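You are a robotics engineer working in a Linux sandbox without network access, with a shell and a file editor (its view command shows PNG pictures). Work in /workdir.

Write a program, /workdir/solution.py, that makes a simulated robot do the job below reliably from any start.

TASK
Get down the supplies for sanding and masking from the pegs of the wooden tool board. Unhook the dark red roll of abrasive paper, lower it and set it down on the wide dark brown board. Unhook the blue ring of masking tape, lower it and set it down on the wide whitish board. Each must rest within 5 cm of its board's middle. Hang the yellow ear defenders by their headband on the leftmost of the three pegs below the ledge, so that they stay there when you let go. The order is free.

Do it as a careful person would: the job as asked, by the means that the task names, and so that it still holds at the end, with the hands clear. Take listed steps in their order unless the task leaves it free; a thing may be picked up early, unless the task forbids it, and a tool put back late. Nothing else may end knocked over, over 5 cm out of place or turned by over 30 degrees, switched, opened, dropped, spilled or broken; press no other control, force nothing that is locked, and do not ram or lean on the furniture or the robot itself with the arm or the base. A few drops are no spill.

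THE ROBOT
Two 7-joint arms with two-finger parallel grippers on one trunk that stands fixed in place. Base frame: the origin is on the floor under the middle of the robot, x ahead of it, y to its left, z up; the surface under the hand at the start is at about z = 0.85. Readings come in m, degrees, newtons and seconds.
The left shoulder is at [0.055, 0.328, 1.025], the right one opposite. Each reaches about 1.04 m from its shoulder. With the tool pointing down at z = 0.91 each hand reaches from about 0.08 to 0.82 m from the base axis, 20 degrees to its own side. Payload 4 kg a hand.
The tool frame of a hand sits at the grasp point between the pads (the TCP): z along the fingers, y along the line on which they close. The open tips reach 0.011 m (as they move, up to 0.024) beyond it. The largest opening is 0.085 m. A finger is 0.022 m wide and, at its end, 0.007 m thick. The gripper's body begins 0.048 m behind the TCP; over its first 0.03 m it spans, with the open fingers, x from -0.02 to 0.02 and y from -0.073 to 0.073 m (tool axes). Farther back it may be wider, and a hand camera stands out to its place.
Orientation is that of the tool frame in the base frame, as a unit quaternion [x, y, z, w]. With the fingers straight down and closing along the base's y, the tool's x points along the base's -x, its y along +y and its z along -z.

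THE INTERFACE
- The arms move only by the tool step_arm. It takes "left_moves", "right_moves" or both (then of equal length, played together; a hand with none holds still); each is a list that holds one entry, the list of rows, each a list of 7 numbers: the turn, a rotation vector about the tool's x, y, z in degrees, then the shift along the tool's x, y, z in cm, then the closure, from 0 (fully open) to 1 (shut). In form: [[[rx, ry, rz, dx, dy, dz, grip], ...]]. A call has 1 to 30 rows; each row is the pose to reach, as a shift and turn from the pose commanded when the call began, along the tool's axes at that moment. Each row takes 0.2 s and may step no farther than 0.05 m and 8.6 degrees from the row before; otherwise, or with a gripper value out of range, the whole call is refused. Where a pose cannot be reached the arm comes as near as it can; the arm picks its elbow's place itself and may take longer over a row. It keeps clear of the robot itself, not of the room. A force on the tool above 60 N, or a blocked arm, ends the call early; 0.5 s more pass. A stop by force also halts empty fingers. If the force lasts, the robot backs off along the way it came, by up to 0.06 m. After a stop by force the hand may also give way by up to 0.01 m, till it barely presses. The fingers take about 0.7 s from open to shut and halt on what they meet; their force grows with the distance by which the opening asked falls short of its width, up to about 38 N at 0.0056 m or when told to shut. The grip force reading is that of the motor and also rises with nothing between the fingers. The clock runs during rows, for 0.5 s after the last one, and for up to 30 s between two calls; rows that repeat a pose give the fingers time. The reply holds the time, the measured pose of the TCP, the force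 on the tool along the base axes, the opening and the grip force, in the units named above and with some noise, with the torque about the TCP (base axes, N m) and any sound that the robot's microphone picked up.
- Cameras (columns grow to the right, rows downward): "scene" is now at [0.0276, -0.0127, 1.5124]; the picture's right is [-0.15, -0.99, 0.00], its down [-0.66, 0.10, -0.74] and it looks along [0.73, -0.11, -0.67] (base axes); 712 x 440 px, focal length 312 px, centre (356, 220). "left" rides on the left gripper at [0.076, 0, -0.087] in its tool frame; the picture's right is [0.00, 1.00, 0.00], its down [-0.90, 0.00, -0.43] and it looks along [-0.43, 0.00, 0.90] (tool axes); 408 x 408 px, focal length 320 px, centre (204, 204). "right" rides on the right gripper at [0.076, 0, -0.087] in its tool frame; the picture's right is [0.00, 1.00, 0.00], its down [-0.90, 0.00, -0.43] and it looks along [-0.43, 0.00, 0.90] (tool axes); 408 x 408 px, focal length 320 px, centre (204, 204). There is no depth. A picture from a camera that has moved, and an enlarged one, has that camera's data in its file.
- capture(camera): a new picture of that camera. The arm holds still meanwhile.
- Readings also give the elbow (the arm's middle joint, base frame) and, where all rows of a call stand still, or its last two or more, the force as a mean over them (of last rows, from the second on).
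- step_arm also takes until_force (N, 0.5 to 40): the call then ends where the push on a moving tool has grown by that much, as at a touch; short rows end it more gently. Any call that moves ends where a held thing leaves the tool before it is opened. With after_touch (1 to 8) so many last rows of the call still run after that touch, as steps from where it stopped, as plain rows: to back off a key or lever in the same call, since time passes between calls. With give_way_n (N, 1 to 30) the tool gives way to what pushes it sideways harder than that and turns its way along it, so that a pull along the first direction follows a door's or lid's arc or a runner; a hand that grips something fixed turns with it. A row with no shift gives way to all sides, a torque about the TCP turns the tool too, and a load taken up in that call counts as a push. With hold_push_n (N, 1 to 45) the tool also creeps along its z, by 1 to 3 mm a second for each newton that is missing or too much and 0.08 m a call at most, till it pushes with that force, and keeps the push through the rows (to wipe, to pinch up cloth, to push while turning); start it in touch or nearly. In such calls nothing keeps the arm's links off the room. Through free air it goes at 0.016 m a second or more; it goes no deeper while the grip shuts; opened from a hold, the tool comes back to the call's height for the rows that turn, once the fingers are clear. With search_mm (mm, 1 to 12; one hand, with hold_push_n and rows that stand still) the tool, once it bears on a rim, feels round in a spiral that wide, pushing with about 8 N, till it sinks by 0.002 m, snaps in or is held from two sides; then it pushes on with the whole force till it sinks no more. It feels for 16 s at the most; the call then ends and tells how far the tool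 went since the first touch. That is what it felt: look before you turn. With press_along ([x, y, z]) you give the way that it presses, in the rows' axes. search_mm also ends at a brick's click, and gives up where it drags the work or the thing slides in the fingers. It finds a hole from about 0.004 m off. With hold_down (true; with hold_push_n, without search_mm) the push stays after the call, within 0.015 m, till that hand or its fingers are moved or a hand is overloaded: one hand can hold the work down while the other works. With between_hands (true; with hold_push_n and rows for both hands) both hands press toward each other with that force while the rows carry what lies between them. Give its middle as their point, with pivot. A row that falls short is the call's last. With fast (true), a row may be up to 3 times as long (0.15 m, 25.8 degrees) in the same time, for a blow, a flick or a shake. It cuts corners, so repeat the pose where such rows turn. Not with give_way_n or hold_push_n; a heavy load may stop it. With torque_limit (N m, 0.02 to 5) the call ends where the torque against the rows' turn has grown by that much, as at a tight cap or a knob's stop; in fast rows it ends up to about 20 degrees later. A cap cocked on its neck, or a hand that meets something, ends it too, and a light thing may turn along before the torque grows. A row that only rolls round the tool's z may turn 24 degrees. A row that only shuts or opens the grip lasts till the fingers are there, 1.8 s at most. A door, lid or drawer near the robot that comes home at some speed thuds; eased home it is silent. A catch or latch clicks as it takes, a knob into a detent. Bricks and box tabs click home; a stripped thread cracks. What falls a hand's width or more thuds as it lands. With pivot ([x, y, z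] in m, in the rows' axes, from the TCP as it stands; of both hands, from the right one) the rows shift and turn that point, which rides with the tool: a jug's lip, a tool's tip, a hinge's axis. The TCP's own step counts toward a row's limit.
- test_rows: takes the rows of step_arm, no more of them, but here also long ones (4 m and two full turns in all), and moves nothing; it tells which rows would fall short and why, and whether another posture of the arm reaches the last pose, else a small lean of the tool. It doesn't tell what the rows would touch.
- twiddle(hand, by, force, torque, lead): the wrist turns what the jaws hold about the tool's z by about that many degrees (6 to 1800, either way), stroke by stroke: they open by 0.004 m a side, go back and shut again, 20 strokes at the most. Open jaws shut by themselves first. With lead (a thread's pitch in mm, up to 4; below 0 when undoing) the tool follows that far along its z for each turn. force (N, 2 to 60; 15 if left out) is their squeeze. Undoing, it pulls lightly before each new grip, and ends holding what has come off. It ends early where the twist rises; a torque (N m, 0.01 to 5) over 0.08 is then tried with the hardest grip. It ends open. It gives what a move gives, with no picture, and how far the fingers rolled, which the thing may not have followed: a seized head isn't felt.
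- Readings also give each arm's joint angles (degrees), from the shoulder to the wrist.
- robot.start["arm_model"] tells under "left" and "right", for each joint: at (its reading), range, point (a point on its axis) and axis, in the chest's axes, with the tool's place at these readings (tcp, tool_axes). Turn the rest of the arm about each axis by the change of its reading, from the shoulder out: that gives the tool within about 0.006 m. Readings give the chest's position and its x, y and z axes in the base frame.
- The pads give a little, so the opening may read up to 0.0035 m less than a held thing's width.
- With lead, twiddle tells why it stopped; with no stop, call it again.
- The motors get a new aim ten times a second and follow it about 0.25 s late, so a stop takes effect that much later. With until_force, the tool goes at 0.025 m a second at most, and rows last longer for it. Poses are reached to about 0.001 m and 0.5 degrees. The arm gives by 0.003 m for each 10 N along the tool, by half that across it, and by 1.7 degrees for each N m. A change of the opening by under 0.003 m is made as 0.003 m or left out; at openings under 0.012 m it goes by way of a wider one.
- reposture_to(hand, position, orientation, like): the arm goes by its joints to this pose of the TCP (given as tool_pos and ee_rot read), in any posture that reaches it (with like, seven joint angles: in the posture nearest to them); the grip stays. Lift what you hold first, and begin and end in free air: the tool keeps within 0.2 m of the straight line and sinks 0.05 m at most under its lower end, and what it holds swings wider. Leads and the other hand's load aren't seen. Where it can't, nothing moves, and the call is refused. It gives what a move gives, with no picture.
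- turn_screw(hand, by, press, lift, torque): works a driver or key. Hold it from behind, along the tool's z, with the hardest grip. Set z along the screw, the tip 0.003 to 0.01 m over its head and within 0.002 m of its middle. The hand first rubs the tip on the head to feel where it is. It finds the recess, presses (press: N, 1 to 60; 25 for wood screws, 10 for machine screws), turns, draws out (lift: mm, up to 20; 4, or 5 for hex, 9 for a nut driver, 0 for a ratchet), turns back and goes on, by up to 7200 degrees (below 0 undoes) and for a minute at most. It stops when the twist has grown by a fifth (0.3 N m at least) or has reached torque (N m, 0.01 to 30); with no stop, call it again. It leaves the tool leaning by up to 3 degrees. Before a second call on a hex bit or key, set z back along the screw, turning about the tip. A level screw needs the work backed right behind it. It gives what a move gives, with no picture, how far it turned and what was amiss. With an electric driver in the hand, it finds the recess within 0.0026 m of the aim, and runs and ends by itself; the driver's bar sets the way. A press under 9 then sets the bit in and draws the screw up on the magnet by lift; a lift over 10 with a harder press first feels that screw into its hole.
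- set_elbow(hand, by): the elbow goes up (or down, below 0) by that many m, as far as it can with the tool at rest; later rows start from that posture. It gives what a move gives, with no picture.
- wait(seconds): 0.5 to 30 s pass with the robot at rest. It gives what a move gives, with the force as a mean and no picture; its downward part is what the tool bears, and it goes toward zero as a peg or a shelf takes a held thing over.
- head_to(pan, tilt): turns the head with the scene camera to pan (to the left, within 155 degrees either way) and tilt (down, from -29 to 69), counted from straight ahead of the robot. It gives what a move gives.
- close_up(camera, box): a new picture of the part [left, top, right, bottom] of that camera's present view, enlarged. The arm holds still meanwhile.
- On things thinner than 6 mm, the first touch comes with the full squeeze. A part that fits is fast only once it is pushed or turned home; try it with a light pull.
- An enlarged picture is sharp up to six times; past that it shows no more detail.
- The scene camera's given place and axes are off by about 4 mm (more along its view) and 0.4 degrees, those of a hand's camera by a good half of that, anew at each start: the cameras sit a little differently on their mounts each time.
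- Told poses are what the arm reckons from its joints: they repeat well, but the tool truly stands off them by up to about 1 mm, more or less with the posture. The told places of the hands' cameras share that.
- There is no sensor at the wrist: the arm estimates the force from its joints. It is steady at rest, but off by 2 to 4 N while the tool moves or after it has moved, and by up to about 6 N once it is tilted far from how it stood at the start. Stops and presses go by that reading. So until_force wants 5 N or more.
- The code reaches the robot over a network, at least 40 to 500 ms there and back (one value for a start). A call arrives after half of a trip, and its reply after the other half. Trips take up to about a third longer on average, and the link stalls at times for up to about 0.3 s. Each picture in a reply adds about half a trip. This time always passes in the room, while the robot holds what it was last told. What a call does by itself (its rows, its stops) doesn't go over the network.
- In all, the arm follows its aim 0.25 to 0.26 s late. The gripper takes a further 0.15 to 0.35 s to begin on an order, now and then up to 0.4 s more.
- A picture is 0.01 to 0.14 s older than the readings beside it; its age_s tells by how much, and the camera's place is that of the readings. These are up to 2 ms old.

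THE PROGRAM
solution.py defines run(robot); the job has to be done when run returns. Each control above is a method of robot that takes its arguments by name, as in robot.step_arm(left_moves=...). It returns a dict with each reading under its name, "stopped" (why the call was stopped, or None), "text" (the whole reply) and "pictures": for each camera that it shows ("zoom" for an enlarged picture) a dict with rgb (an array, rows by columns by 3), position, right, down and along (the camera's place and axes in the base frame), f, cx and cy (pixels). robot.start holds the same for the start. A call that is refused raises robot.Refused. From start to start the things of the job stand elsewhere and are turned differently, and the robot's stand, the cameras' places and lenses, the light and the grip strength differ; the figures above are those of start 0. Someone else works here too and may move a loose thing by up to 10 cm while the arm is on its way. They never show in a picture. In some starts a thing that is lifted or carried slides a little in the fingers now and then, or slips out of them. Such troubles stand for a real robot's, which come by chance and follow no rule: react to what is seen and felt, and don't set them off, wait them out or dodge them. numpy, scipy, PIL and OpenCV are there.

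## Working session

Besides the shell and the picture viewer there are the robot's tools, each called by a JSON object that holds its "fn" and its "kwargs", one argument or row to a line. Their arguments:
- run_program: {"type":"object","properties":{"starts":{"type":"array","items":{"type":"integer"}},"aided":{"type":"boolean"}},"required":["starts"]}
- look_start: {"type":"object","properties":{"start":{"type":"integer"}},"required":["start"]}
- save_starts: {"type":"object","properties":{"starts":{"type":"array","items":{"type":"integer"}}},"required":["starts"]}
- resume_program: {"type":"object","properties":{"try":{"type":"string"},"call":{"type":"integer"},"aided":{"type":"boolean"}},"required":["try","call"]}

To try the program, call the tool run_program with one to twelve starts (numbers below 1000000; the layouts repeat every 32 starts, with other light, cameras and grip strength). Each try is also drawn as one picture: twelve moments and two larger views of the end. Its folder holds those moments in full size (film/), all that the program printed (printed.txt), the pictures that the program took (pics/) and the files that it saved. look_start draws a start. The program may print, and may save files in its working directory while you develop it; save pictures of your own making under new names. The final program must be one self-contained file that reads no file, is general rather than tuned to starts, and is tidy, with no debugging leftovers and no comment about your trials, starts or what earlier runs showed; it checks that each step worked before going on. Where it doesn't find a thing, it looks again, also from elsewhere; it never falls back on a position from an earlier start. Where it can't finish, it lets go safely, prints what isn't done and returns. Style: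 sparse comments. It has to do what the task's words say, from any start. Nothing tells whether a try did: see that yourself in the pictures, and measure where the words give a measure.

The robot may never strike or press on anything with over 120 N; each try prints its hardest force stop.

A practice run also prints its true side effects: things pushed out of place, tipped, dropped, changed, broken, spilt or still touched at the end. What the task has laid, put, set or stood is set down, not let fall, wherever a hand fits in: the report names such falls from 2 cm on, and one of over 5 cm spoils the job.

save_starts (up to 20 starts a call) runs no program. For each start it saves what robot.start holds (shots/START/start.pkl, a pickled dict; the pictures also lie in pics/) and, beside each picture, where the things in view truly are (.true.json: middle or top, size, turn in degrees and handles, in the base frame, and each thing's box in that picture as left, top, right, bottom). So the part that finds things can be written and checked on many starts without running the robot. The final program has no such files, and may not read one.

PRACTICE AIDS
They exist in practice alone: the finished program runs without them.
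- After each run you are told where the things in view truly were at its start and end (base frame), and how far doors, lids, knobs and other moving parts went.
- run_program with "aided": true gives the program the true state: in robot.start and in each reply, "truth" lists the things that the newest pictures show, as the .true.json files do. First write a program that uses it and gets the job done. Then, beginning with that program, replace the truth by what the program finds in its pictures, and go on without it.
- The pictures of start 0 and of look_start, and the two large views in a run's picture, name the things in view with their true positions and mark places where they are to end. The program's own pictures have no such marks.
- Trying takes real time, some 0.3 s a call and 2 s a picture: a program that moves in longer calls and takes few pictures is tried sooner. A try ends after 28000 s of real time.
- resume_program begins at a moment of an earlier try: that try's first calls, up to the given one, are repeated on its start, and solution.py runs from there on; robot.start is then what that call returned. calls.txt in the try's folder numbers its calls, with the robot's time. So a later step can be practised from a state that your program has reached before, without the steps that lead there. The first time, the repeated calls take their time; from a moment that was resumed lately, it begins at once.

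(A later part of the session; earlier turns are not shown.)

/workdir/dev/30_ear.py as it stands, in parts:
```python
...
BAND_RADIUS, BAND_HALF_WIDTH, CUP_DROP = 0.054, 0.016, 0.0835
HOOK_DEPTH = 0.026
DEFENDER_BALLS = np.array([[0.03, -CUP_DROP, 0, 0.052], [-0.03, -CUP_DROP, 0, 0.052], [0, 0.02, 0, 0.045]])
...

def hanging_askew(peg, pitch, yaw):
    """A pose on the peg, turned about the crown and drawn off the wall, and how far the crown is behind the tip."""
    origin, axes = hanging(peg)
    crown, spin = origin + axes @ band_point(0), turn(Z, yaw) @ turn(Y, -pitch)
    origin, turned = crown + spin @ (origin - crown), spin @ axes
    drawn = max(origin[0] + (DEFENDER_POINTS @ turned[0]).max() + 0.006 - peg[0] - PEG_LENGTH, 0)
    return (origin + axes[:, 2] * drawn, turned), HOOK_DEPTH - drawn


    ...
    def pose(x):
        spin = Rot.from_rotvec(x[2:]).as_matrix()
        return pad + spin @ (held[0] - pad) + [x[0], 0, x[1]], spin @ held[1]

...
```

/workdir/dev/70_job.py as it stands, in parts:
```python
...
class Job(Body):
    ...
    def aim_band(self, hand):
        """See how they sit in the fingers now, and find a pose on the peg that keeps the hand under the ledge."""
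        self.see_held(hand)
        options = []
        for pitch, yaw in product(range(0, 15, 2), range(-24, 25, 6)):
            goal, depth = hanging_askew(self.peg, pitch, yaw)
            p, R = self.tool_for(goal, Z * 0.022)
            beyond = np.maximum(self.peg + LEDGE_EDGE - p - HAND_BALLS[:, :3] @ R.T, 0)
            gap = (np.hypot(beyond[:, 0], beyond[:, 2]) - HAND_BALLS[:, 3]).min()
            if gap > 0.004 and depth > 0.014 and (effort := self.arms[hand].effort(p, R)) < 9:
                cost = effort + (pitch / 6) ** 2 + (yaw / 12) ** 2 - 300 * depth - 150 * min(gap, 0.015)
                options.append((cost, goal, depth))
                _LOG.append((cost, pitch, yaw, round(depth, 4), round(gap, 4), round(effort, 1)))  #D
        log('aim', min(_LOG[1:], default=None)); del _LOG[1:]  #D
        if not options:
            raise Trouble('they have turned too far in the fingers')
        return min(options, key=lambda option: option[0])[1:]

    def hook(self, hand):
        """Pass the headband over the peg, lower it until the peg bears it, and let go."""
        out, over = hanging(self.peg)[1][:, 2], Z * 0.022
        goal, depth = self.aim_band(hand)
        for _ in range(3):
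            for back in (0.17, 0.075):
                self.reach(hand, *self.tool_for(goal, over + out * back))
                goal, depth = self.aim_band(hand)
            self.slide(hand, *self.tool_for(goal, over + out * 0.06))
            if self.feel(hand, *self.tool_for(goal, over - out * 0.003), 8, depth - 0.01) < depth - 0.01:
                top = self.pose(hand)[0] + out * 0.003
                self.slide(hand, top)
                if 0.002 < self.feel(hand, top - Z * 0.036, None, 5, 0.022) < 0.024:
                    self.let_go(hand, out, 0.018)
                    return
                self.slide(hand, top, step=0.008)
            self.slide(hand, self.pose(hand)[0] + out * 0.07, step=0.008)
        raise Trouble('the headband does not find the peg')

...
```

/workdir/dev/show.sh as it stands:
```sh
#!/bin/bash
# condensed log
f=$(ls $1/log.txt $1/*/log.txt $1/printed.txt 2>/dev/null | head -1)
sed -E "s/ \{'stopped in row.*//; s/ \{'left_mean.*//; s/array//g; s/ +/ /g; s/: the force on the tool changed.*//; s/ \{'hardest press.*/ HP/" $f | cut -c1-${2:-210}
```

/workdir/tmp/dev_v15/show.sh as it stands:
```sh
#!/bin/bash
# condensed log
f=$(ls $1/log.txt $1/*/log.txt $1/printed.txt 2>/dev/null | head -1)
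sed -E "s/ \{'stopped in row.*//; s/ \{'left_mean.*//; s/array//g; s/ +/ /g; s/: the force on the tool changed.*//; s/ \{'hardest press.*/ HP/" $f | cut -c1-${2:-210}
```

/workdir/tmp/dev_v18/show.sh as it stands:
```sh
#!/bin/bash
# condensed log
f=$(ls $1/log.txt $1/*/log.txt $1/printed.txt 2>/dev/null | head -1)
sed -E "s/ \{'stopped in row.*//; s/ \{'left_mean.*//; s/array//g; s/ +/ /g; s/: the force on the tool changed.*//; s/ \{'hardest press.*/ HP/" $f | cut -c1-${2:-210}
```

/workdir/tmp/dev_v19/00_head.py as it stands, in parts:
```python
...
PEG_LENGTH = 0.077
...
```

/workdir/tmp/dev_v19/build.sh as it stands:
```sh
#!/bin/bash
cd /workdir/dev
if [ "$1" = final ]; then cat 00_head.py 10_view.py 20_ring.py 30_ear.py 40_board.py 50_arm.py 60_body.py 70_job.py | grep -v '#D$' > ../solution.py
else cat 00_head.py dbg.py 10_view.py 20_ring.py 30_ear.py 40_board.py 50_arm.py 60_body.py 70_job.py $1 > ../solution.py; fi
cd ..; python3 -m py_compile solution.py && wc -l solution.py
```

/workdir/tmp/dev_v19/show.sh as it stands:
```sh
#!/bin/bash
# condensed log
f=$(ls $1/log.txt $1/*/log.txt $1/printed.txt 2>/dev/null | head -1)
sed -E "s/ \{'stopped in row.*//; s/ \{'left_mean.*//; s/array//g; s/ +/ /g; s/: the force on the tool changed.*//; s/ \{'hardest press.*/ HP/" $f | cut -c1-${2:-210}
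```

View /workdir/tmp/m.png

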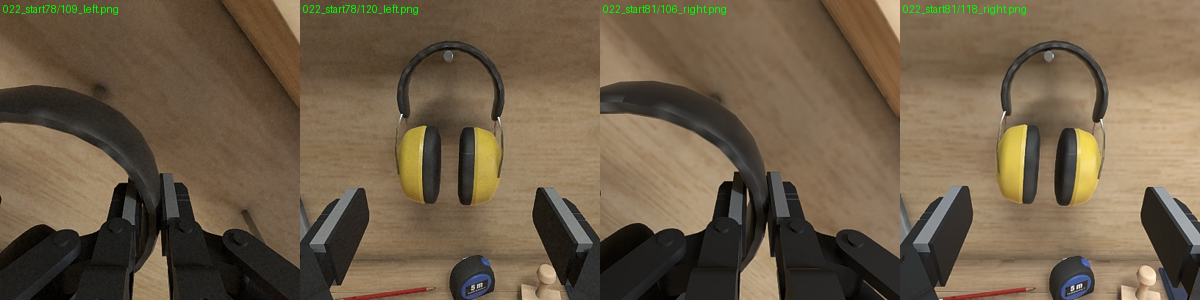

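```bash
cd /workdir; python3 - <<'EOF'
p='dev/30_ear.py'; s=open(p).read()
s=s.replace("HOOK_DEPTH = 0.026","HOOK_DEPTH = 0.033")
s=s.replace("def hanging_askew(peg, pitch, yaw):","def hanging_askew(peg, pitch, yaw, drawn):")
s=s.replace("+ 0.006 - peg[0] - PEG_LENGTH, 0)","+ 0.006 - peg[0] - PEG_LENGTH, drawn)")
open(p,'w').write(s)
p='dev/70_job.py'; s=open(p).read()
s=s.replace("for pitch, yaw in product(range(0, 15, 2), range(-24, 25, 6)):\n            goal, depth = hanging_askew(self.peg, pitch, yaw)",
"for pitch, yaw, drawn in product(range(0, 15, 2), range(-24, 25, 6), (0, 0.009)):\n            goal, depth = hanging_askew(self.peg, pitch, yaw, drawn)")
s=s.replace("- 300 * depth - 150 * min(gap, 0.015)","- 200 * depth - 300 * min(gap, 0.015)")
s=s.replace("for back in (0.17, 0.075):","for back in (0.175, 0.082):").replace("over + out * 0.06))","over + out * 0.067))").replace("self.pose(hand)[0] + out * 0.07, step=0.008)","self.pose(hand)[0] + out * 0.077, step=0.008)")
open(p,'w').write(s)
EOF
diff tmp/dev_v19/70_job.py dev/70_job.py | grep -c '^>' ; dev/build.sh
```

```text
21
1423 solution.py
```

{"fn": "run_program", "kwargs": {
  "starts": [78,81,132,133,134,135,136,137,138,139,140,141]
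}}

```text
start 78: the program ran to its end; ended at 231 s after 100 calls; force stops 0; side effects: none; picture: runs/025_start78/film.png
truly, at the start (base frame, m): abrasive roll middle [0.92, -0.05, 1.207], turned -78.0 degrees; walnut board middle [0.372, -0.267, 0.861], turned 94.0 degrees; masking tape middle [0.922, 0.2, 1.194], turned -103.0 degrees; ash board middle [0.545, -0.01, 0.86], turned 89.0 degrees; ear defenders middle [0.377, -0.002, 0.891], turned 166.0 degrees; left peg top [0.96, 0.2, 1.229], turned -90.0 degrees; left dowel middle [0.57, 0.4, 0.898], slid to 0.0 (shut 0.0, open 0.014); right dowel middle [0.57, 0.26, 0.898], slid to 0.0 (shut 0.0, open 0.014); dowelled rail middle [0.57, 0.33, 0.87], turned -90.0 degrees; ash offcut middle [0.265, 0.49, 0.862], turned -60.0 degrees; walnut offcut middle [0.33, 0.52, 0.862], turned -90.0 degrees; oak rail middle [0.52, -0.5, 0.865], turned -97.0 degrees; walnut block middle [0.43, 0.58, 0.867], turned -96.0 degrees; glue brush middle [0.62, -0.48, 0.857], turned -90.0 degrees; wooden mallet middle [0.7, 0.31, 0.88], turned -87.0 degrees; glue pot middle [0.7, -0.44, 0.873], turned -90.0 degrees
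truly, at the end (base frame, m): abrasive roll middle [0.378, -0.265, 0.89], turned -95.0 degrees; walnut board middle [0.372, -0.267, 0.861], turned 94.0 degrees; masking tape middle [0.545, -0.009, 0.882], turned -80.0 degrees; ash board middle [0.545, -0.01, 0.86], turned 89.0 degrees; ear defenders middle [0.942, 0.202, 1.143], turned -96.0 degrees; left peg top [0.96, 0.2, 1.229], turned -90.0 degrees; ash offcut middle [0.265, 0.49, 0.862], turned -60.0 degrees; walnut offcut middle [0.33, 0.52, 0.862], turned -90.0 degrees; walnut block middle [0.43, 0.58, 0.867], turned -96.0 degrees; oak rail middle [0.52, -0.5, 0.865], turned -97.0 degrees; left dowel middle [0.57, 0.4, 0.898], slid to 0.0 (shut 0.0, open 0.014); drill guard middle [0.602, 0.702, 1.189], turned to 0.0 degrees (shut 0.0, open 100.0); drill stop button middle [0.584, 0.684, 1.325], slid to -0.0 (shut 0.0, open 0.004); dowelled rail middle [0.57, 0.33, 0.87], turned -90.0 degrees
truly, parts that move: left dowel slides from 0 (shut) to 14 (open) mm: 0 at the start, 0 to 0 on the way, 0 at the end; right dowel slides from 0 (shut) to 14 (open) mm: 0 at the start, 0 to 0 on the way, 0 at the end; drill guard turns from 0 (shut) to 100 (open) degrees: 0 at the start, 0 to 0 on the way, 0 at the end; drill stop button slides from 0 (shut) to 4 (open) mm: -0 at the start, -0 to -0 on the way, -0 at the end; drill chuck turns from 0 (shut) to 360 (open) degrees: 0 at the start, 0 to 0 on the way, 0 at the end; drill quill slides from 0 (shut) to 60 (open) mm: -0 at the start, -0 to -0 on the way, -0 at the end; drill feed lever turns from 0 (shut) to 100 (open) degrees: -0 at the start, -0 to -0 on the way, -0 at the end
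All done.

start 81: the program ran to its end; ended at 207 s after 99 calls; force stops 0; side effects: none; picture: runs/025_start81/film.png
truly, at the start (base frame, m): abrasive roll middle [0.92, -0.25, 1.207], turned -78.0 degrees; walnut board middle [0.512, -0.445, 0.861], turned 90.0 degrees; masking tape middle [0.922, 0.0, 1.194], turned -103.0 degrees; ash board middle [0.55, -0.17, 0.86], turned -96.0 degrees; ear defenders middle [0.35, -0.07, 0.891], turned 162.0 degrees; left peg top [0.96, 0.0, 1.229], turned -90.0 degrees; walnut offcut middle [0.33, 0.32, 0.862], turned -90.0 degrees; walnut block middle [0.43, 0.38, 0.867], turned -96.0 degrees; ash offcut middle [0.265, 0.29, 0.862], turned -60.0 degrees; ash block middle [0.45, 0.52, 0.867], turned -82.0 degrees; left dowel middle [0.57, 0.2, 0.898], slid to 0.0 (shut 0.0, open 0.014); dowelled rail middle [0.57, 0.13, 0.87], turned -90.0 degrees; right dowel middle [0.57, 0.06, 0.898], slid to 0.0 (shut 0.0, open 0.014); felt polishing block middle [0.7, -0.32, 0.871], turned -57.0 degrees; middle bench drawer middle [0.429, -0.375, 0.695], slid to 0.0 (shut 0.0, open 0.36); sanding block middle [0.68, -0.15, 0.865], turned -73.0 degrees
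truly, at the end (base frame, m): abrasive roll middle [0.516, -0.444, 0.89], turned -100.0 degrees; walnut board middle [0.512, -0.445, 0.861], turned 90.0 degrees; masking tape middle [0.548, -0.171, 0.882], turned -90.0 degrees; ash board middle [0.55, -0.17, 0.86], turned -96.0 degrees; ear defenders middle [0.933, -0.003, 1.145], turned -85.0 degrees; left peg top [0.96, 0.0, 1.229], turned -90.0 degrees; walnut offcut middle [0.33, 0.32, 0.862], turned -90.0 degrees; ash offcut middle [0.265, 0.29, 0.862], turned -60.0 degrees; walnut block middle [0.43, 0.38, 0.867], turned -96.0 degrees; ash block middle [0.45, 0.52, 0.867], turned -82.0 degrees
truly, parts that move: left dowel slides from 0 (shut) to 14 (open) mm: 0 at the start, 0 to 0 on the way, 0 at the end; right dowel slides from 0 (shut) to 14 (open) mm: 0 at the start, 0 to 0 on the way, 0 at the end; middle bench drawer slides from 0 (shut) to 360 (open) mm: 0 at the start, 0 to 0 on the way, 0 at the end; left bench drawer slides from 0 (shut) to 360 (open) mm: 0 at the start, 0 to 0 on the way, 0 at the end
All done.

start 132: the program ran to its end; ended at 209 s after 101 calls; force stops 0; side effects: none; picture: runs/025_start132/film.png
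truly, at the start (base frame, m): abrasive roll middle [0.92, -0.35, 1.207], turned -78.0 degrees; walnut board middle [0.458, -0.545, 0.861], turned -166.0 degrees; masking tape middle [0.922, -0.1, 1.194], turned -103.0 degrees; ash board middle [0.55, -0.27, 0.86], turned -96.0 degrees; ear defenders middle [0.325, -0.124, 0.891], turned 124.0 degrees; left peg top [0.96, -0.1, 1.229], turned -90.0 degrees; walnut block middle [0.43, 0.28, 0.867], turned -96.0 degrees; ash block middle [0.45, 0.42, 0.867], turned -82.0 degrees; walnut offcut middle [0.33, 0.22, 0.862], turned -90.0 degrees; ash offcut middle [0.265, 0.19, 0.862], turned -60.0 degrees; left dowel middle [0.57, 0.1, 0.898], slid to 0.0 (shut 0.0, open 0.014); sanding block middle [0.68, -0.25, 0.865], turned -73.0 degrees; right dowel middle [0.57, -0.04, 0.898], slid to 0.0 (shut 0.0, open 0.014); felt polishing block middle [0.7, -0.42, 0.871], turned -57.0 degrees; dowelled rail middle [0.57, 0.03, 0.87], turned -90.0 degrees
truly, at the end (base frame, m): abrasive roll middle [0.46, -0.546, 0.89], turned -179.0 degrees; walnut board middle [0.458, -0.545, 0.861], turned -166.0 degrees; masking tape middle [0.552, -0.27, 0.882], turned -88.0 degrees; ash board middle [0.55, -0.27, 0.86], turned -96.0 degrees; ear defenders middle [0.939, -0.099, 1.143], turned -83.0 degrees; left peg top [0.96, -0.1, 1.229], turned -90.0 degrees; ash block middle [0.45, 0.42, 0.867], turned -82.0 degrees; walnut block middle [0.43, 0.28, 0.867], turned -96.0 degrees; walnut offcut middle [0.33, 0.22, 0.862], turned -90.0 degrees; ash offcut middle [0.265, 0.19, 0.862], turned -60.0 degrees
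truly, parts that move: left dowel slides from 0 (shut) to 14 (open) mm: 0 at the start, 0 to 0 on the way, 0 at the end; right dowel slides from 0 (shut) to 14 (open) mm: 0 at the start, 0 to 0 on the way, 0 at the end; middle bench drawer slides from 0 (shut) to 360 (open) mm: 0 at the start, 0 to 0 on the way, 0 at the end; left bench drawer slides from 0 (shut) to 360 (open) mm: 0 at the start, 0 to 0 on the way, 0 at the end
All done.

start 133: the program ran to its end; ended at 225 s after 100 calls; force stops 0; side effects: none; picture: runs/025_start133/film.png
truly, at the start (base frame, m): abrasive roll middle [0.92, -0.35, 1.207], turned -78.0 degrees; walnut board middle [0.502, -0.569, 0.861], turned 8.0 degrees; masking tape middle [0.922, -0.1, 1.194], turned -103.0 degrees; ash board middle [0.55, -0.27, 0.86], turned -96.0 degrees; ear defenders middle [0.324, -0.156, 0.891], turned -30.0 degrees; left peg top [0.96, -0.1, 1.229], turned -90.0 degrees; walnut block middle [0.43, 0.28, 0.867], turned -96.0 degrees; ash block middle [0.45, 0.42, 0.867], turned -82.0 degrees; walnut offcut middle [0.33, 0.22, 0.862], turned -90.0 degrees; ash offcut middle [0.265, 0.19, 0.862], turned -60.0 degrees; left dowel middle [0.57, 0.1, 0.898], slid to 0.0 (shut 0.0, open 0.014); sanding block middle [0.68, -0.25, 0.865], turned -73.0 degrees; right dowel middle [0.57, -0.04, 0.898], slid to 0.0 (shut 0.0, open 0.014); felt polishing block middle [0.7, -0.42, 0.871], turned -57.0 degrees; dowelled rail middle [0.57, 0.03, 0.87], turned -90.0 degrees
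truly, at the end (base frame, m): abrasive roll middle [0.506, -0.57, 0.89], turned 175.0 degrees; walnut board middle [0.502, -0.569, 0.861], turned 8.0 degrees; masking tape middle [0.552, -0.268, 0.882], turned -87.0 degrees; ash board middle [0.55, -0.27, 0.86], turned -96.0 degrees; ear defenders middle [0.944, -0.101, 1.143], turned -84.0 degrees; left peg top [0.96, -0.1, 1.229], turned -90.0 degrees; ash block middle [0.45, 0.42, 0.867], turned -82.0 degrees; walnut block middle [0.43, 0.28, 0.867], turned -96.0 degrees; walnut offcut middle [0.33, 0.22, 0.862], turned -90.0 degrees; ash offcut middle [0.265, 0.19, 0.862], turned -60.0 degrees
truly, parts that move: left dowel slides from 0 (shut) to 14 (open) mm: 0 at the start, 0 to 0 on the way, 0 at the end; right dowel slides from 0 (shut) to 14 (open) mm: 0 at the start, 0 to 0 on the way, 0 at the end; middle bench drawer slides from 0 (shut) to 360 (open) mm: 0 at the start, 0 to 0 on the way, 0 at the end; left bench drawer slides from 0 (shut) to 360 (open) mm: 0 at the start, 0 to 0 on the way, 0 at the end
All done.

start 134: the program ran to its end; ended at 214 s after 103 calls; force stops 0; side effects: none; picture: runs/025_start134/film.png
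truly, at the start (base frame, m): abrasive roll middle [0.92, -0.25, 1.207], turned -78.0 degrees; walnut board middle [0.483, -0.413, 0.861], turned -13.0 degrees; masking tape middle [0.922, 0.0, 1.194], turned -103.0 degrees; ash board middle [0.55, -0.17, 0.86], turned -96.0 degrees; ear defenders middle [0.35, -0.239, 0.891], turned 91.0 degrees; left peg top [0.96, 0.0, 1.229], turned -90.0 degrees; walnut offcut middle [0.33, 0.32, 0.862], turned -90.0 degrees; walnut block middle [0.43, 0.38, 0.867], turned -96.0 degrees; drill guard middle [0.602, 0.502, 1.189], turned to 0.0 degrees (shut 0.0, open 100.0); ash offcut middle [0.265, 0.29, 0.862], turned -60.0 degrees; drill chuck middle [0.65, 0.5, 1.192], turned to 0.0 degrees (shut 0.0, open 360.0); ash block middle [0.45, 0.52, 0.867], turned -82.0 degrees; left dowel middle [0.57, 0.2, 0.898], slid to 0.0 (shut 0.0, open 0.014); drill quill middle [0.65, 0.5, 1.284], slid to -0.0 (shut 0.0, open 0.06); dowelled rail middle [0.57, 0.13, 0.87], turned -90.0 degrees; drill feed lever middle [0.674, 0.422, 1.376], turned to -0.0 degrees (shut 0.0, open 100.0)
truly, at the end (base frame, m): abrasive roll middle [0.482, -0.412, 0.89], turned -26.0 degrees; walnut board middle [0.483, -0.413, 0.861], turned -13.0 degrees; masking tape middle [0.551, -0.173, 0.882], turned -90.0 degrees; ash board middle [0.55, -0.17, 0.86], turned -96.0 degrees; ear defenders middle [0.938, 0.001, 1.143], turned -101.0 degrees; left peg top [0.96, 0.0, 1.229], turned -90.0 degrees; drill guard middle [0.602, 0.502, 1.189], turned to 0.0 degrees (shut 0.0, open 100.0); walnut offcut middle [0.33, 0.32, 0.862], turned -90.0 degrees; ash offcut middle [0.265, 0.29, 0.862], turned -60.0 degrees; walnut block middle [0.43, 0.38,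 0.867], turned -96.0 degrees; ash block middle [0.45, 0.52, 0.867], turned -82.0 degrees; drill chuck middle [0.65, 0.5, 1.192], turned to 0.0 degrees (shut 0.0, open 360.0); drill quill middle [0.65, 0.5, 1.284], slid to -0.0 (shut 0.0, open 0.06); drill feed lever middle [0.674, 0.422, 1.376], turned to -0.0 degrees (shut 0.0, open 100.0)
truly, parts that move: drill guard turns from 0 (shut) to 100 (open) degrees: 0 at the start, 0 to 0 on the way, 0 at the end; drill chuck turns from 0 (shut) to 360 (open) degrees: 0 at the start, 0 to 0 on the way, 0 at the end; left dowel slides from 0 (shut) to 14 (open) mm: 0 at the start, 0 to 0 on the way, 0 at the end; drill quill slides from 0 (shut) to 60 (open) mm: -0 at the start, -0 to -0 on the way, -0 at the end; drill feed lever turns from 0 (shut) to 100 (open) degrees: -0 at the start, -0 to -0 on the way, -0 at the end; middle bench drawer slides from 0 (shut) to 360 (open) mm: 0 at the start, 0 to 0 on the way, 0 at the end; right dowel slides from 0 (shut) to 14 (open) mm: 0 at the start, 0 to 0 on the way, 0 at the end
All done.

start 135: the program ran to its end; ended at 203 s after 101 calls; force stops 0; side effects: none; picture: runs/025_start135/film.png
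truly, at the start (base frame, m): abrasive roll middle [0.92, -0.15, 1.207], turned -78.0 degrees; walnut board middle [0.425, -0.356, 0.861], turned 147.0 degrees; masking tape middle [0.922, 0.1, 1.194], turned -103.0 degrees; ash board middle [0.55, -0.07, 0.86], turned -96.0 degrees; ear defenders middle [0.336, 0.089, 0.891], turned -136.0 degrees; left peg top [0.96, 0.1, 1.229], turned -90.0 degrees; walnut offcut middle [0.33, 0.42, 0.862], turned -90.0 degrees; ash offcut middle [0.265, 0.39, 0.862], turned -60.0 degrees; walnut block middle [0.43, 0.48, 0.867], turned -96.0 degrees; left dowel middle [0.57, 0.3, 0.898], slid to 0.0 (shut 0.0, open 0.014); dowelled rail middle [0.57, 0.23, 0.87], turned -90.0 degrees; right dowel middle [0.57, 0.16, 0.898], slid to 0.0 (shut 0.0, open 0.014); ash block middle [0.45, 0.62, 0.867], turned -82.0 degrees; oak rail middle [0.52, -0.6, 0.865], turned -97.0 degrees; drill feed lever middle [0.674, 0.522, 1.376], turned to -0.0 degrees (shut 0.0, open 100.0); felt polishing block middle [0.7, -0.22, 0.871], turned -57.0 degrees
truly, at the end (base frame, m): abrasive roll middle [0.425, -0.356, 0.89], turned -44.0 degrees; walnut board middle [0.425, -0.356, 0.861], turned 147.0 degrees; masking tape middle [0.55, -0.07, 0.882], turned -87.0 degrees; ash board middle [0.55, -0.07, 0.86], turned -96.0 degrees; ear defenders middle [0.952, 0.102, 1.141], turned -91.0 degrees; left peg top [0.96, 0.1, 1.229], turned -90.0 degrees; ash offcut middle [0.265, 0.39, 0.862], turned -60.0 degrees; walnut offcut middle [0.33, 0.42, 0.862], turned -90.0 degrees; walnut block middle [0.43, 0.48, 0.867], turned -96.0 degrees; drill guard middle [0.602, 0.602, 1.189], turned to 0.0 degrees (shut 0.0, open 100.0); ash block middle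 [0.45, 0.62, 0.867], turned -82.0 degrees; drill chuck middle [0.65, 0.6, 1.192], turned to 0.0 degrees (shut 0.0, open 360.0); oak rail middle [0.52, -0.6, 0.865], turned -97.0 degrees; left dowel middle [0.57, 0.3, 0.898], slid to 0.0 (shut 0.0, open 0.014)
truly, parts that move: left dowel slides from 0 (shut) to 14 (open) mm: 0 at the start, 0 to 0 on the way, 0 at the end; right dowel slides from 0 (shut) to 14 (open) mm: 0 at the start, 0 to 0 on the way, 0 at the end; drill feed lever turns from 0 (shut) to 100 (open) degrees: -0 at the start, -0 to -0 on the way, -0 at the end; middle bench drawer slides from 0 (shut) to 360 (open) mm: 0 at the start, 0 to 0 on the way, 0 at the end; drill guard turns from 0 (shut) to 100 (open) degrees: 0 at the start, 0 to 0 on the way, 0 at the end; drill chuck turns from 0 (shut) to 360 (open) degrees: 0 at the start, 0 to 0 on the way, 0 at the end; left bench drawer slides from 0 (shut) to 360 (open) mm: 0 at the start, 0 to 0 on the way, 0 at the end
All done.

start 136: the program ran to its end; ended at 220 s after 100 calls; force stops 0; side effects: none; picture: runs/025_start136/film.png
truly, at the start (base frame, m): abrasive roll middle [0.92, -0.25, 1.207], turned -78.0 degrees; walnut board middle [0.461, -0.42, 0.861], turned 8.0 degrees; masking tape middle [0.922, 0.0, 1.194], turned -103.0 degrees; ash board middle [0.55, -0.17, 0.86], turned -96.0 degrees; ear defenders middle [0.403, 0.115, 0.891], turned -122.0 degrees; left peg top [0.96, 0.0, 1.229], turned -90.0 degrees; walnut offcut middle [0.33, 0.32, 0.862], turned -90.0 degrees; walnut block middle [0.43, 0.38, 0.867], turned -96.0 degrees; ash offcut middle [0.265, 0.29, 0.862], turned -60.0 degrees; ash block middle [0.45, 0.52, 0.867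], turned -82.0 degrees; left dowel middle [0.57, 0.2, 0.898], slid to 0.0 (shut 0.0, open 0.014); dowelled rail middle [0.57, 0.13, 0.87], turned -90.0 degrees; right dowel middle [0.57, 0.06, 0.898], slid to 0.0 (shut 0.0, open 0.014); felt polishing block middle [0.7, -0.32, 0.871], turned -57.0 degrees; middle bench drawer middle [0.429, -0.375, 0.695], slid to 0.0 (shut 0.0, open 0.36); sanding block middle [0.68, -0.15, 0.865], turned -73.0 degrees
truly, at the end (base frame, m): abrasive roll middle [0.462, -0.42, 0.89], turned 177.0 degrees; walnut board middle [0.461, -0.42, 0.861], turned 8.0 degrees; masking tape middle [0.552, -0.171, 0.882], turned -92.0 degrees; ash board middle [0.55, -0.17, 0.86], turned -96.0 degrees; ear defenders middle [0.943, -0.002, 1.144], turned -86.0 degrees; left peg top [0.96, 0.0, 1.229], turned -90.0 degrees; walnut offcut middle [0.33, 0.32, 0.862], turned -90.0 degrees; ash offcut middle [0.265, 0.29, 0.862], turned -60.0 degrees; walnut block middle [0.43, 0.38, 0.867], turned -96.0 degrees; ash block middle [0.45, 0.52, 0.867], turned -82.0 degrees
truly, parts that move: left dowel slides from 0 (shut) to 14 (open) mm: 0 at the start, 0 to 0 on the way, 0 at the end; right dowel slides from 0 (shut) to 14 (open) mm: 0 at the start, 0 to 0 on the way, 0 at the end; middle bench drawer slides from 0 (shut) to 360 (open) mm: 0 at the start, 0 to 0 on the way, 0 at the end
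All done.

start 137: the program ran to its end; ended at 510 s after 216 calls; force stops 0; side effects: none; picture: runs/025_start137/film.png
truly, at the start (base frame, m): abrasive roll middle [0.92, 0.0, 1.207], turned -78.0 degrees; walnut board middle [0.459, -0.192, 0.861], turned 77.0 degrees; masking tape middle [0.922, 0.25, 1.194], turned -103.0 degrees; ash board middle [0.507, 0.106, 0.86], turned -80.0 degrees; ear defenders middle [0.307, 0.265, 0.891], turned -19.0 degrees; left peg top [0.96, 0.25, 1.229], turned -90.0 degrees; right dowel middle [0.57, 0.31, 0.898], slid to 0.0 (shut 0.0, open 0.014); oak rail middle [0.52, -0.45, 0.865], turned -97.0 degrees; left dowel middle [0.57, 0.45, 0.898], slid to 0.0 (shut 0.0, open 0.014); dowelled rail middle [0.57, 0.38, 0.87], turned -90.0 degrees; ash offcut middle [0.265, 0.54, 0.862], turned -60.0 degrees; walnut offcut middle [0.33, 0.57, 0.862], turned -90.0 degrees; glue brush middle [0.62, -0.43, 0.857], turned -90.0 degrees; walnut block middle [0.43, 0.63, 0.867], turned -96.0 degrees; wooden mallet middle [0.7, 0.36, 0.88], turned -87.0 degrees; glue pot middle [0.7, -0.39, 0.873], turned -90.0 degrees
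truly, at the end (base frame, m): abrasive roll middle [0.463, -0.188, 0.89], turned -113.0 degrees; walnut board middle [0.459, -0.192, 0.861], turned 77.0 degrees; masking tape middle [0.513, 0.106, 0.882], turned -74.0 degrees; ash board middle [0.507, 0.106, 0.86], turned -80.0 degrees; ear defenders middle [0.636, 0.53, 0.913], turned 95.0 degrees; left peg top [0.96, 0.25, 1.229], turned -90.0 degrees; ash offcut middle [0.265, 0.54, 0.862], turned -60.0 degrees; walnut offcut middle [0.33, 0.57, 0.862], turned -90.0 degrees; walnut block middle [0.43, 0.63, 0.867], turned -96.0 degrees; oak rail middle [0.52, -0.45, 0.865], turned -97.0 degrees; left dowel middle [0.57, 0.45, 0.898], slid to 0.0 (shut 0.0, open 0.014); dowelled rail middle [0.57, 0.38, 0.87], turned -90.0 degrees; wood shaving middle [0.49, -0.65, 0.852], turned -128.0 degrees
truly, parts that move: right dowel slides from 0 (shut) to 14 (open) mm: 0 at the start, 0 to 0 on the way, 0 at the end; left dowel slides from 0 (shut) to 14 (open) mm: 0 at the start, 0 to 0 on the way, 0 at the end; middle bench drawer slides from 0 (shut) to 360 (open) mm: 0 at the start, 0 to 0 on the way, 0 at the end; left bench drawer slides from 0 (shut) to 360 (open) mm: 0 at the start, 0 to 0 on the way, 0 at the end; drill feed lever turns from 0 (shut) to 100 (open) degrees: -0 at the start, -0 to -0 on the way, -0 at the end; drill chuck turns from 0 (shut) to 360 (open) degrees: 0 at the start, 0 to 0 on the way, 0 at the end; drill guard turns from 0 (shut) to 100 (open) degrees: 0 at the start, 0 to 0 on the way, 0 at the end; drill quill slides from 0 (shut) to 60 (open) mm: -0 at the start, -0 to -0 on the way, -0 at the end
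ear defenders onto the leftmost peg: they did not stay on the peg
ear defenders onto the leftmost peg: the left arm finds no clear way
ear defenders onto the leftmost peg: the left arm finds no clear way
ear defenders onto the leftmost peg: the left arm finds no clear way
ear defenders onto the leftmost peg: it is out of reach
ear defenders onto the leftmost peg: it is out of reach
ear defenders onto the leftmost peg: it is out of reach
Not done: ear defenders onto the leftmost peg

start 138: the program ran to its end; ended at 199 s after 101 calls; force stops 0; side effects: none; picture: runs/025_start138/film.png
truly, at the start (base frame, m): abrasive roll middle [0.97, -0.1, 1.207], turned -78.0 degrees; walnut board middle [0.478, -0.264, 0.861], turned -178.0 degrees; masking tape middle [0.972, 0.15, 1.194], turned -103.0 degrees; ash board middle [0.598, -0.035, 0.86], turned 88.0 degrees; ear defenders middle [0.373, 0.115, 0.891], turned 104.0 degrees; left peg top [1.01, 0.15, 1.229], turned -90.0 degrees; ash offcut middle [0.315, 0.44, 0.862], turned -60.0 degrees; walnut offcut middle [0.38, 0.47, 0.862], turned -90.0 degrees; left dowel middle [0.62, 0.35, 0.898], slid to 0.0 (shut 0.0, open 0.014); walnut block middle [0.48, 0.53, 0.867], turned -96.0 degrees; right dowel middle [0.62, 0.21, 0.898], slid to 0.0 (shut 0.0, open 0.014); dowelled rail middle [0.62, 0.28, 0.87], turned -90.0 degrees; oak rail middle [0.57, -0.55, 0.865], turned -97.0 degrees; ash block middle [0.5, 0.67, 0.867], turned -82.0 degrees; left bench drawer middle [0.479, 0.365, 0.695], slid to 0.0 (shut 0.0, open 0.36); glue brush middle [0.67, -0.53, 0.857], turned -90.0 degrees
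truly, at the end (base frame, m): abrasive roll middle [0.482, -0.263, 0.89], turned -8.0 degrees; walnut board middle [0.478, -0.264, 0.861], turned -178.0 degrees; masking tape middle [0.596, -0.031, 0.882], turned -79.0 degrees; ash board middle [0.598, -0.035, 0.86], turned 89.0 degrees; ear defenders middle [0.983, 0.151, 1.144], turned -95.0 degrees; left peg top [1.01, 0.15, 1.229], turned -90.0 degrees; ash offcut middle [0.315, 0.44, 0.862], turned -60.0 degrees; walnut offcut middle [0.38, 0.47, 0.862], turned -90.0 degrees; walnut block middle [0.48, 0.53, 0.867], turned -96.0 degrees; ash block middle [0.5, 0.67, 0.867], turned -82.0 degrees; oak rail middle [0.57, -0.55, 0.865], turned -97.0 degrees
truly, parts that move: left dowel slides from 0 (shut) to 14 (open) mm: 0 at the start, 0 to 0 on the way, 0 at the end; right dowel slides from 0 (shut) to 14 (open) mm: 0 at the start, 0 to 0 on the way, 0 at the end; left bench drawer slides from 0 (shut) to 360 (open) mm: 0 at the start, 0 to 0 on the way, 0 at the end; middle bench drawer slides from 0 (shut) to 360 (open) mm: 0 at the start, 0 to 0 on the way, 0 at the end
All done.

start 139: the program ran to its end; ended at 193 s after 100 calls; force stops 0; side effects: none; picture: runs/025_start139/film.png
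truly, at the start (base frame, m): abrasive roll middle [0.92, -0.05, 1.207], turned -78.0 degrees; walnut board middle [0.369, -0.182, 0.861], turned -82.0 degrees; masking tape middle [0.922, 0.2, 1.194], turned -103.0 degrees; ash board middle [0.55, 0.03, 0.86], turned -96.0 degrees; ear defenders middle [0.336, 0.067, 0.891], turned 102.0 degrees; left peg top [0.96, 0.2, 1.229], turned -90.0 degrees; left dowel middle [0.57, 0.4, 0.898], slid to 0.0 (shut 0.0, open 0.014); right dowel middle [0.57, 0.26, 0.898], slid to 0.0 (shut 0.0, open 0.014); dowelled rail middle [0.57, 0.33, 0.87], turned -90.0 degrees; ash offcut middle [0.265, 0.49, 0.862], turned -60.0 degrees; walnut offcut middle [0.33, 0.52, 0.862], turned -90.0 degrees; oak rail middle [0.52, -0.5, 0.865], turned -97.0 degrees; walnut block middle [0.43, 0.58, 0.867], turned -96.0 degrees; glue brush middle [0.62, -0.48, 0.857], turned -90.0 degrees; wooden mallet middle [0.7, 0.31, 0.88], turned -87.0 degrees; glue pot middle [0.7, -0.44, 0.873], turned -90.0 degrees
truly, at the end (base frame, m): abrasive roll middle [0.372, -0.18, 0.89], turned -94.0 degrees; walnut board middle [0.369, -0.182, 0.861], turned -82.0 degrees; masking tape middle [0.553, 0.031, 0.882], turned -87.0 degrees; ash board middle [0.55, 0.03, 0.86], turned -96.0 degrees; ear defenders middle [0.943, 0.2, 1.143], turned -97.0 degrees; left peg top [0.96, 0.2, 1.229], turned -90.0 degrees; ash offcut middle [0.265, 0.49, 0.862], turned -60.0 degrees; walnut offcut middle [0.33, 0.52, 0.862], turned -90.0 degrees; walnut block middle [0.43, 0.58, 0.867], turned -96.0 degrees; oak rail middle [0.52, -0.5, 0.865], turned -97.0 degrees; left dowel middle [0.57, 0.4, 0.898], slid to 0.0 (shut 0.0, open 0.014); drill guard middle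 [0.602, 0.702, 1.189], turned to 0.0 degrees (shut 0.0, open 100.0); dowelled rail middle [0.57, 0.33, 0.87], turned -90.0 degrees
truly, parts that move: left dowel slides from 0 (shut) to 14 (open) mm: 0 at the start, 0 to 0 on the way, 0 at the end; right dowel slides from 0 (shut) to 14 (open) mm: 0 at the start, 0 to 0 on the way, 0 at the end; drill guard turns from 0 (shut) to 100 (open) degrees: 0 at the start, 0 to 0 on the way, 0 at the end; drill chuck turns from 0 (shut) to 360 (open) degrees: 0 at the start, 0 to 0 on the way, 0 at the end; drill quill slides from 0 (shut) to 60 (open) mm: -0 at the start, -0 to -0 on the way, -0 at the end; drill feed lever turns from 0 (shut) to 100 (open) degrees: -0 at the start, -0 to -0 on the way, -0 at the end; middle bench drawer slides from 0 (shut) to 360 (open) mm: 0 at the start, 0 to 0 on the way, 0 at the end; left bench drawer slides from 0 (shut) to 360 (open) mm: 0 at the start, 0 to 0 on the way, 0 at the end
All done.

start 140: the program ran to its end; ended at 250 s after 109 calls; force stops 0; side effects: none; picture: runs/025_start140/film.png
truly, at the start (base frame, m): abrasive roll middle [0.97, 0.0, 1.207], turned -78.0 degrees; walnut board middle [0.417, -0.225, 0.861], turned 19.0 degrees; masking tape middle [0.972, 0.25, 1.194], turned -103.0 degrees; ash board middle [0.519, 0.05, 0.86], turned 168.0 degrees; ear defenders middle [0.443, 0.294, 0.891], turned -99.0 degrees; left peg top [1.01, 0.25, 1.229], turned -90.0 degrees; right dowel middle [0.62, 0.31, 0.898], slid to 0.0 (shut 0.0, open 0.014); ash offcut middle [0.315, 0.54, 0.862], turned -60.0 degrees; oak rail middle [0.57, -0.45, 0.865], turned -97.0 degrees; walnut offcut middle [0.38, 0.57, 0.862], turned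 -90.0 degrees; left dowel middle [0.62, 0.45, 0.898], slid to 0.0 (shut 0.0, open 0.014); dowelled rail middle [0.62, 0.38, 0.87], turned -90.0 degrees; walnut block middle [0.48, 0.63, 0.867], turned -96.0 degrees; glue brush middle [0.67, -0.43, 0.857], turned -90.0 degrees
truly, at the end (base frame, m): abrasive roll middle [0.417, -0.223, 0.89], turned 7.0 degrees; walnut board middle [0.417, -0.225, 0.861], turned 19.0 degrees; masking tape middle [0.516, 0.047, 0.882], turned -177.0 degrees; ash board middle [0.519, 0.05, 0.86], turned 168.0 degrees; ear defenders middle [0.972, 0.249, 1.145], turned -92.0 degrees; left peg top [1.01, 0.25, 1.229], turned -90.0 degrees; ash offcut middle [0.315, 0.54, 0.862], turned -60.0 degrees; walnut offcut middle [0.38, 0.57, 0.862], turned -90.0 degrees; walnut block middle [0.48, 0.63, 0.867], turned -96.0 degrees; oak rail middle [0.57, -0.45, 0.865], turned -97.0 degrees
truly, parts that move: right dowel slides from 0 (shut) to 14 (open) mm: 0 at the start, 0 to 0 on the way, 0 at the end; left dowel slides from 0 (shut) to 14 (open) mm: 0 at the start, 0 to 0 on the way, 0 at the end; middle bench drawer slides from 0 (shut) to 360 (open) mm: 0 at the start, 0 to 0 on the way, 0 at the end; left bench drawer slides from 0 (shut) to 360 (open) mm: 0 at the start, 0 to 0 on the way, 0 at the end
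All done.

start 141: the program ran to its end; ended at 199 s after 100 calls; force stops 0; side effects: none; picture: runs/025_start141/film.png
truly, at the start (base frame, m): abrasive roll middle [0.92, -0.05, 1.207], turned -78.0 degrees; walnut board middle [0.331, -0.304, 0.861], turned 70.0 degrees; masking tape middle [0.922, 0.2, 1.194], turned -103.0 degrees; ash board middle [0.538, 0.062, 0.86], turned -96.0 degrees; ear defenders middle [0.308, 0.21, 0.891], turned -179.0 degrees; left peg top [0.96, 0.2, 1.229], turned -90.0 degrees; left dowel middle [0.57, 0.4, 0.898], slid to 0.0 (shut 0.0, open 0.014); right dowel middle [0.57, 0.26, 0.898], slid to 0.0 (shut 0.0, open 0.014); dowelled rail middle [0.57, 0.33, 0.87], turned -90.0 degrees; ash offcut middle [0.265, 0.49, 0.862], turned -60.0 degrees; walnut offcut middle [0.33, 0.52, 0.862], turned -90.0 degrees; oak rail middle [0.52, -0.5, 0.865], turned -97.0 degrees; walnut block middle [0.43, 0.58, 0.867], turned -96.0 degrees; glue brush middle [0.62, -0.48, 0.857], turned -90.0 degrees; wooden mallet middle [0.7, 0.31, 0.88], turned -87.0 degrees; glue pot middle [0.7, -0.44, 0.873], turned -90.0 degrees
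truly, at the end (base frame, m): abrasive roll middle [0.333, -0.304, 0.89], turned -122.0 degrees; walnut board middle [0.331, -0.304, 0.861], turned 70.0 degrees; masking tape middle [0.541, 0.061, 0.882], turned -93.0 degrees; ash board middle [0.538, 0.062, 0.86], turned -96.0 degrees; ear defenders middle [0.941, 0.2, 1.144], turned -97.0 degrees; left peg top [0.96, 0.2, 1.229], turned -90.0 degrees; ash offcut middle [0.265, 0.49, 0.862], turned -60.0 degrees; walnut offcut middle [0.33, 0.52, 0.862], turned -90.0 degrees; walnut block middle [0.43, 0.58, 0.867], turned -96.0 degrees; oak rail middle [0.52, -0.5, 0.865], turned -97.0 degrees; left dowel middle [0.57, 0.4, 0.898], slid to 0.0 (shut 0.0, open 0.014); drill guard middle [0.602, 0.702, 1.189], turned to 0.0 degrees (shut 0.0, open 100.0); dowelled rail middle [0.57, 0.33, 0.87], turned -90.0 degrees
truly, parts that move: left dowel slides from 0 (shut) to 14 (open) mm: 0 at the start, 0 to 0 on the way, 0 at the end; right dowel slides from 0 (shut) to 14 (open) mm: 0 at the start, 0 to 0 on the way, 0 at the end; drill guard turns from 0 (shut) to 100 (open) degrees: 0 at the start, 0 to 0 on the way, 0 at the end; drill chuck turns from 0 (shut) to 360 (open) degrees: 0 at the start, 0 to 0 on the way, 0 at the end; drill feed lever turns from 0 (shut) to 100 (open) degrees: -0 at the start, -0 to -0 on the way, -0 at the end; middle bench drawer slides from 0 (shut) to 360 (open) mm: 0 at the start, 0 to 0 on the way, 0 at the end; left bench drawer slides from 0 (shut) to 360 (open) mm: 0 at the start, 0 to 0 on the way, 0 at the end
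All done.
```

```bash
cd /workdir; for s in 137 140; do echo == $s; dev/show.sh runs/025_start$s 175 | awk '/^tip/{p=1} p' | grep -vE '^(board|ring|refit|track)' | awk '/^grip .* 0 0.0/{q=1} q||/^tip/' | head -28; done; ls runs/025_start137/pics | grep png | tr '\n' ' '
```

```text
== 137
tip [0.9293 0.2504 1.2313] 0.17023432 was [0.9253 0.2504 1.2303]
grip left 0 0.0116 23.0 [1.2, -0.5, 1.0] None
play left 12 [0.4386 0.3284 1.0129] at [0.4392 0.3283 1.0121] F [-0.4, 1.5, -2.8] w 0.0116 t 183.0 
held [-0.0013 0.0516 0.024 ] 0.0198 [ 1.9839 11.3353 1.189 ] 0.97
aim (-9.826580423080255, 4, -6, 0.033, 0.0146, 0.5)
play left 30 [0.7682 0.2756 1.2592] at [0.768 0.2772 1.2618] F [2.1, 3.9, -7.8] w 0.0116 t 190.2 
play left 4 [0.7709 0.2829 1.2726] at [0.7705 0.2829 1.2718] F [2.5, 3.6, -8.4] w 0.0116 t 191.7 
sweep q [ 19. 16. 15. 91. -56. -6. 100.] got [31. 16. 31. 92. -4. -4. 45.]
held [-0.0015 0.0514 0.0255] 0.004 [0.7039 2.6575 0.6846] 0.99
aim (-8.67108041874621, 6, -6, 0.0304, 0.0144, 0.5)
play left 5 [0.8602 0.2823 1.2601] at [0.8604 0.282 1.2596] F [1.5, 4.2, -8.2] w 0.0112 t 193.7 
held [-0.0042 0.0519 0.023 ] 0.0079 [-3.0253 -2.3471 2.8278] 0.98
aim (-9.702482969321812, 4, -6, 0.033, 0.0146, 0.6)
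play left 2 [0.8767 0.2825 1.2574] at [0.8761 0.2829 1.2581] F [3.5, 4.0, -9.5] w 0.0112 t 195.2 
play left 18 [0.946 0.2825 1.2477] at [0.9455 0.2835 1.2494] F [1.4, 4.3, -5.7] w 0.0112 t 199.8 stopped in row 18 (left hand)
play left 2 [0.9425 0.2835 1.2498] at [0.9424 0.2824 1.2474] F [2.1, 3.3, -8.6] w 0.0112 t 201.1 
play left 9 [0.9425 0.2835 1.2138] at [0.9411 0.2826 1.2353] F [-1.8, 3.3, -8.5] w 0.0112 t 202.7 stopped in row 5 (left hand)
grip left 0.029199999999999997 0.0295 0.0 [1.5, 6.4, -8.8] None
play left 8 [0.8831 0.2843 1.2447] at [0.8828 0.2825 1.2462] F [1.6, 3.3, -8.5] w 0.03 t 206.7 
go left [0.7693 0.2504 1.1713] q [ 11. 27. -0. 109. -15. -48. 10.] got [ 11. 27. 0. 110. -15. -48. 10.] t 209.8 None
grip left 0.085 0.0853 0.2 [1.8, 2.5, -8.2] None
on_peg [ 0.0736 -0.1191 -0.2029] 0.0 99.0850896283728
TROUBLE at t 211.9 ear defenders onto the leftmost peg they did not stay on the peg
go left [0.27 0.4454 1.18 ] q [-29. -10. -0. 91. -0. 99. 29.] got [-25. -10. 3. 91. 0. 99. 28.] t 223.2 None
defenders [0.6454 0.566 0.914 ] [-0.0749 0.9972 0. ] [-0.9972 -0.0749 0. ] 0.93 [79.0542 66.9685] 225.07689300199706
plan 3.69 left [-0.9972 -0.0749 0. ] [-0.0316 0.4214 -0.9063]
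grip left 0.085 0.0853 0.1 [2.1, 1.0, -0.8] None
go left [0.8093 0.3054 1.2113] q [ 3. 27. -0. 100. -5. -37. 4.] got [ 2. 27. -1. 100. -6. -37. 5.] t 234.8 None
== 140
tip [0.9722 0.2483 1.2299] 0.17378074 was [0.9702 0.2493 1.2289]
grip left 0 0.0109 34.6 [-1.1, 0.6, 0.3] None
play left 12 [0.5 0.3335 1.0136] at [0.4995 0.3335 1.0138] F [-1.4, 0.6, -2.1] w 0.0109 t 205.3 
held [-0.0047 -0.0512 0.021 ] 0.0158 [-1.7527 -3.2924 -8.4888] 0.96
aim (-9.855596212330106, 0, -6, 0.033, 0.0261, 1.0)
play left 13 [0.6576 0.2418 1.1079] at [0.6572 0.2404 1.1071] F [1.2, 2.3, 1.1] w 0.0109 t 209.2 
sweep q [ 8. 19. 3. 81. -7. 50. -26.] got [ 3. 19. -5. 80. -3. 50. -29.]
play left 17 [0.8076 0.2146 1.2669] at [0.8069 0.2142 1.2663] F [2.5, 3.6, 5.7] w 0.0105 t 213.5 
sweep q [ 13. 22. 0. 88. -39. -17. -5.] got [ 28. 22. 21. 89. -21. -13. -30.]
held [-0.0003 -0.0518 0.0108] 0.0235 [ 3.3851 13.5009 3.0979] 0.99
aim (-8.705768013939732, 6, 0, 0.033, 0.0145, 1.2)
play left 6 [0.9127 0.2136 1.2523] at [0.9119 0.213 1.2536] F [2.0, 5.2, 3.4] w 0.0105 t 216.7 
held [-0.0006 -0.0518 0.0104] 0.0008 [ 0.2961 -0.1023 0.2417] 0.99
aim (-8.792357577932492, 6, 0, 0.033, 0.0148, 1.2)
play left 2 [0.9278 0.214 1.2505] at [0.9283 0.2147 1.2512] F [2.9, 4.8, 3.5] w 0.0105 t 218.3 
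play left 18 [0.9971 0.214 1.2408] at [0.9879 0.2138 1.2399] F [-3.8, 4.9, 3.6] w 0.0105 t 222.6 stopped in row 18 (left hand)
play left 2 [0.9849 0.2138 1.2403] at [0.9856 0.2132 1.2417] F [2.7, 3.6, 4.2] w 0.0105 t 223.8 
play left 10 [0.9849 0.2138 1.2043] at [0.9847 0.2142 1.2198] F [2.0, 4.4, 6.2] w 0.0101 t 226.3 stopped in row 9 (left hand)
grip left 0.0281 0.0283 0.0 [1.9, 4.0, 6.4] None
play left 8 [0.9254 0.2142 1.2282] at [0.9259 0.2152 1.228 ] F [3.4, 4.1, 5.7] w 0.0283 t 231.1 
go left [0.8122 0.2483 1.1699] q [ 17. 32. 9. 101. -13. -43. 5.] got [ 17. 31. 10. 102. -12. -43. 4.] t 234.0 None
grip left 0.085 0.0847 0.1 [2.2, 4.0, 6.5] None
on_peg [-0.0198 0.0001 0.0054] 0.96 4.059871077543845
go left [0.27 0.4455 1.18 ] q [-29. -10. -0. 90. -0. 99. 29.] got [-27. -10. 1. 91. 0. 99. 29.] t 244.6 None
on_peg [-0.0059 0.0047 -0.0041] 0.97 2.552846399631955
000_left.png 000_right.png 000_scene.png 005_scene.png 006_zoom.png 007_zoom.png 008_zoom.png 009_zoom.png 012_left.png 015_left.png 018_left.png 030_left.png 032_left.png 041_left.png 044_scene.png 045_zoom.png 048_right.png 051_right.png 054_right.png 065_right.png 067_right.png 076_right.png 078_scene.png 079_zoom.png 083_left.png 085_left.png 089_left.png 092_left.png 095_left.png 097_left.png 101_left.png 103_left.png 109_left.png 113_left.png 115_left.png 126_left.png 130_scene.png 131_zoom.png 134_left.png 137_left.png 141_left.png 145_scene.png 146_zoom.png 149_left.png 151_left.png 156_left.png 160_scene.png 161_zoom.png 164_left.png 166_left.png 171_left.png 174_left.png 179_left.png 181_left.png 183_left.png 185_left.png 189_scene.png 190_zoom.png 193_left.png 195_left.png 199_left.png 201_left.png 204_left.png 206_left.png 211_scene.png 212_zoom.png 215_left.png 217_left.png 222_left.png 224_left.png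 227_left.png 231_scene.png 232_zoom.png 235_left.png 237_left.png 241_left.png 245_left.png 249_left.png 253_scene.png 254_zoom.png 255_zoom.png 
```

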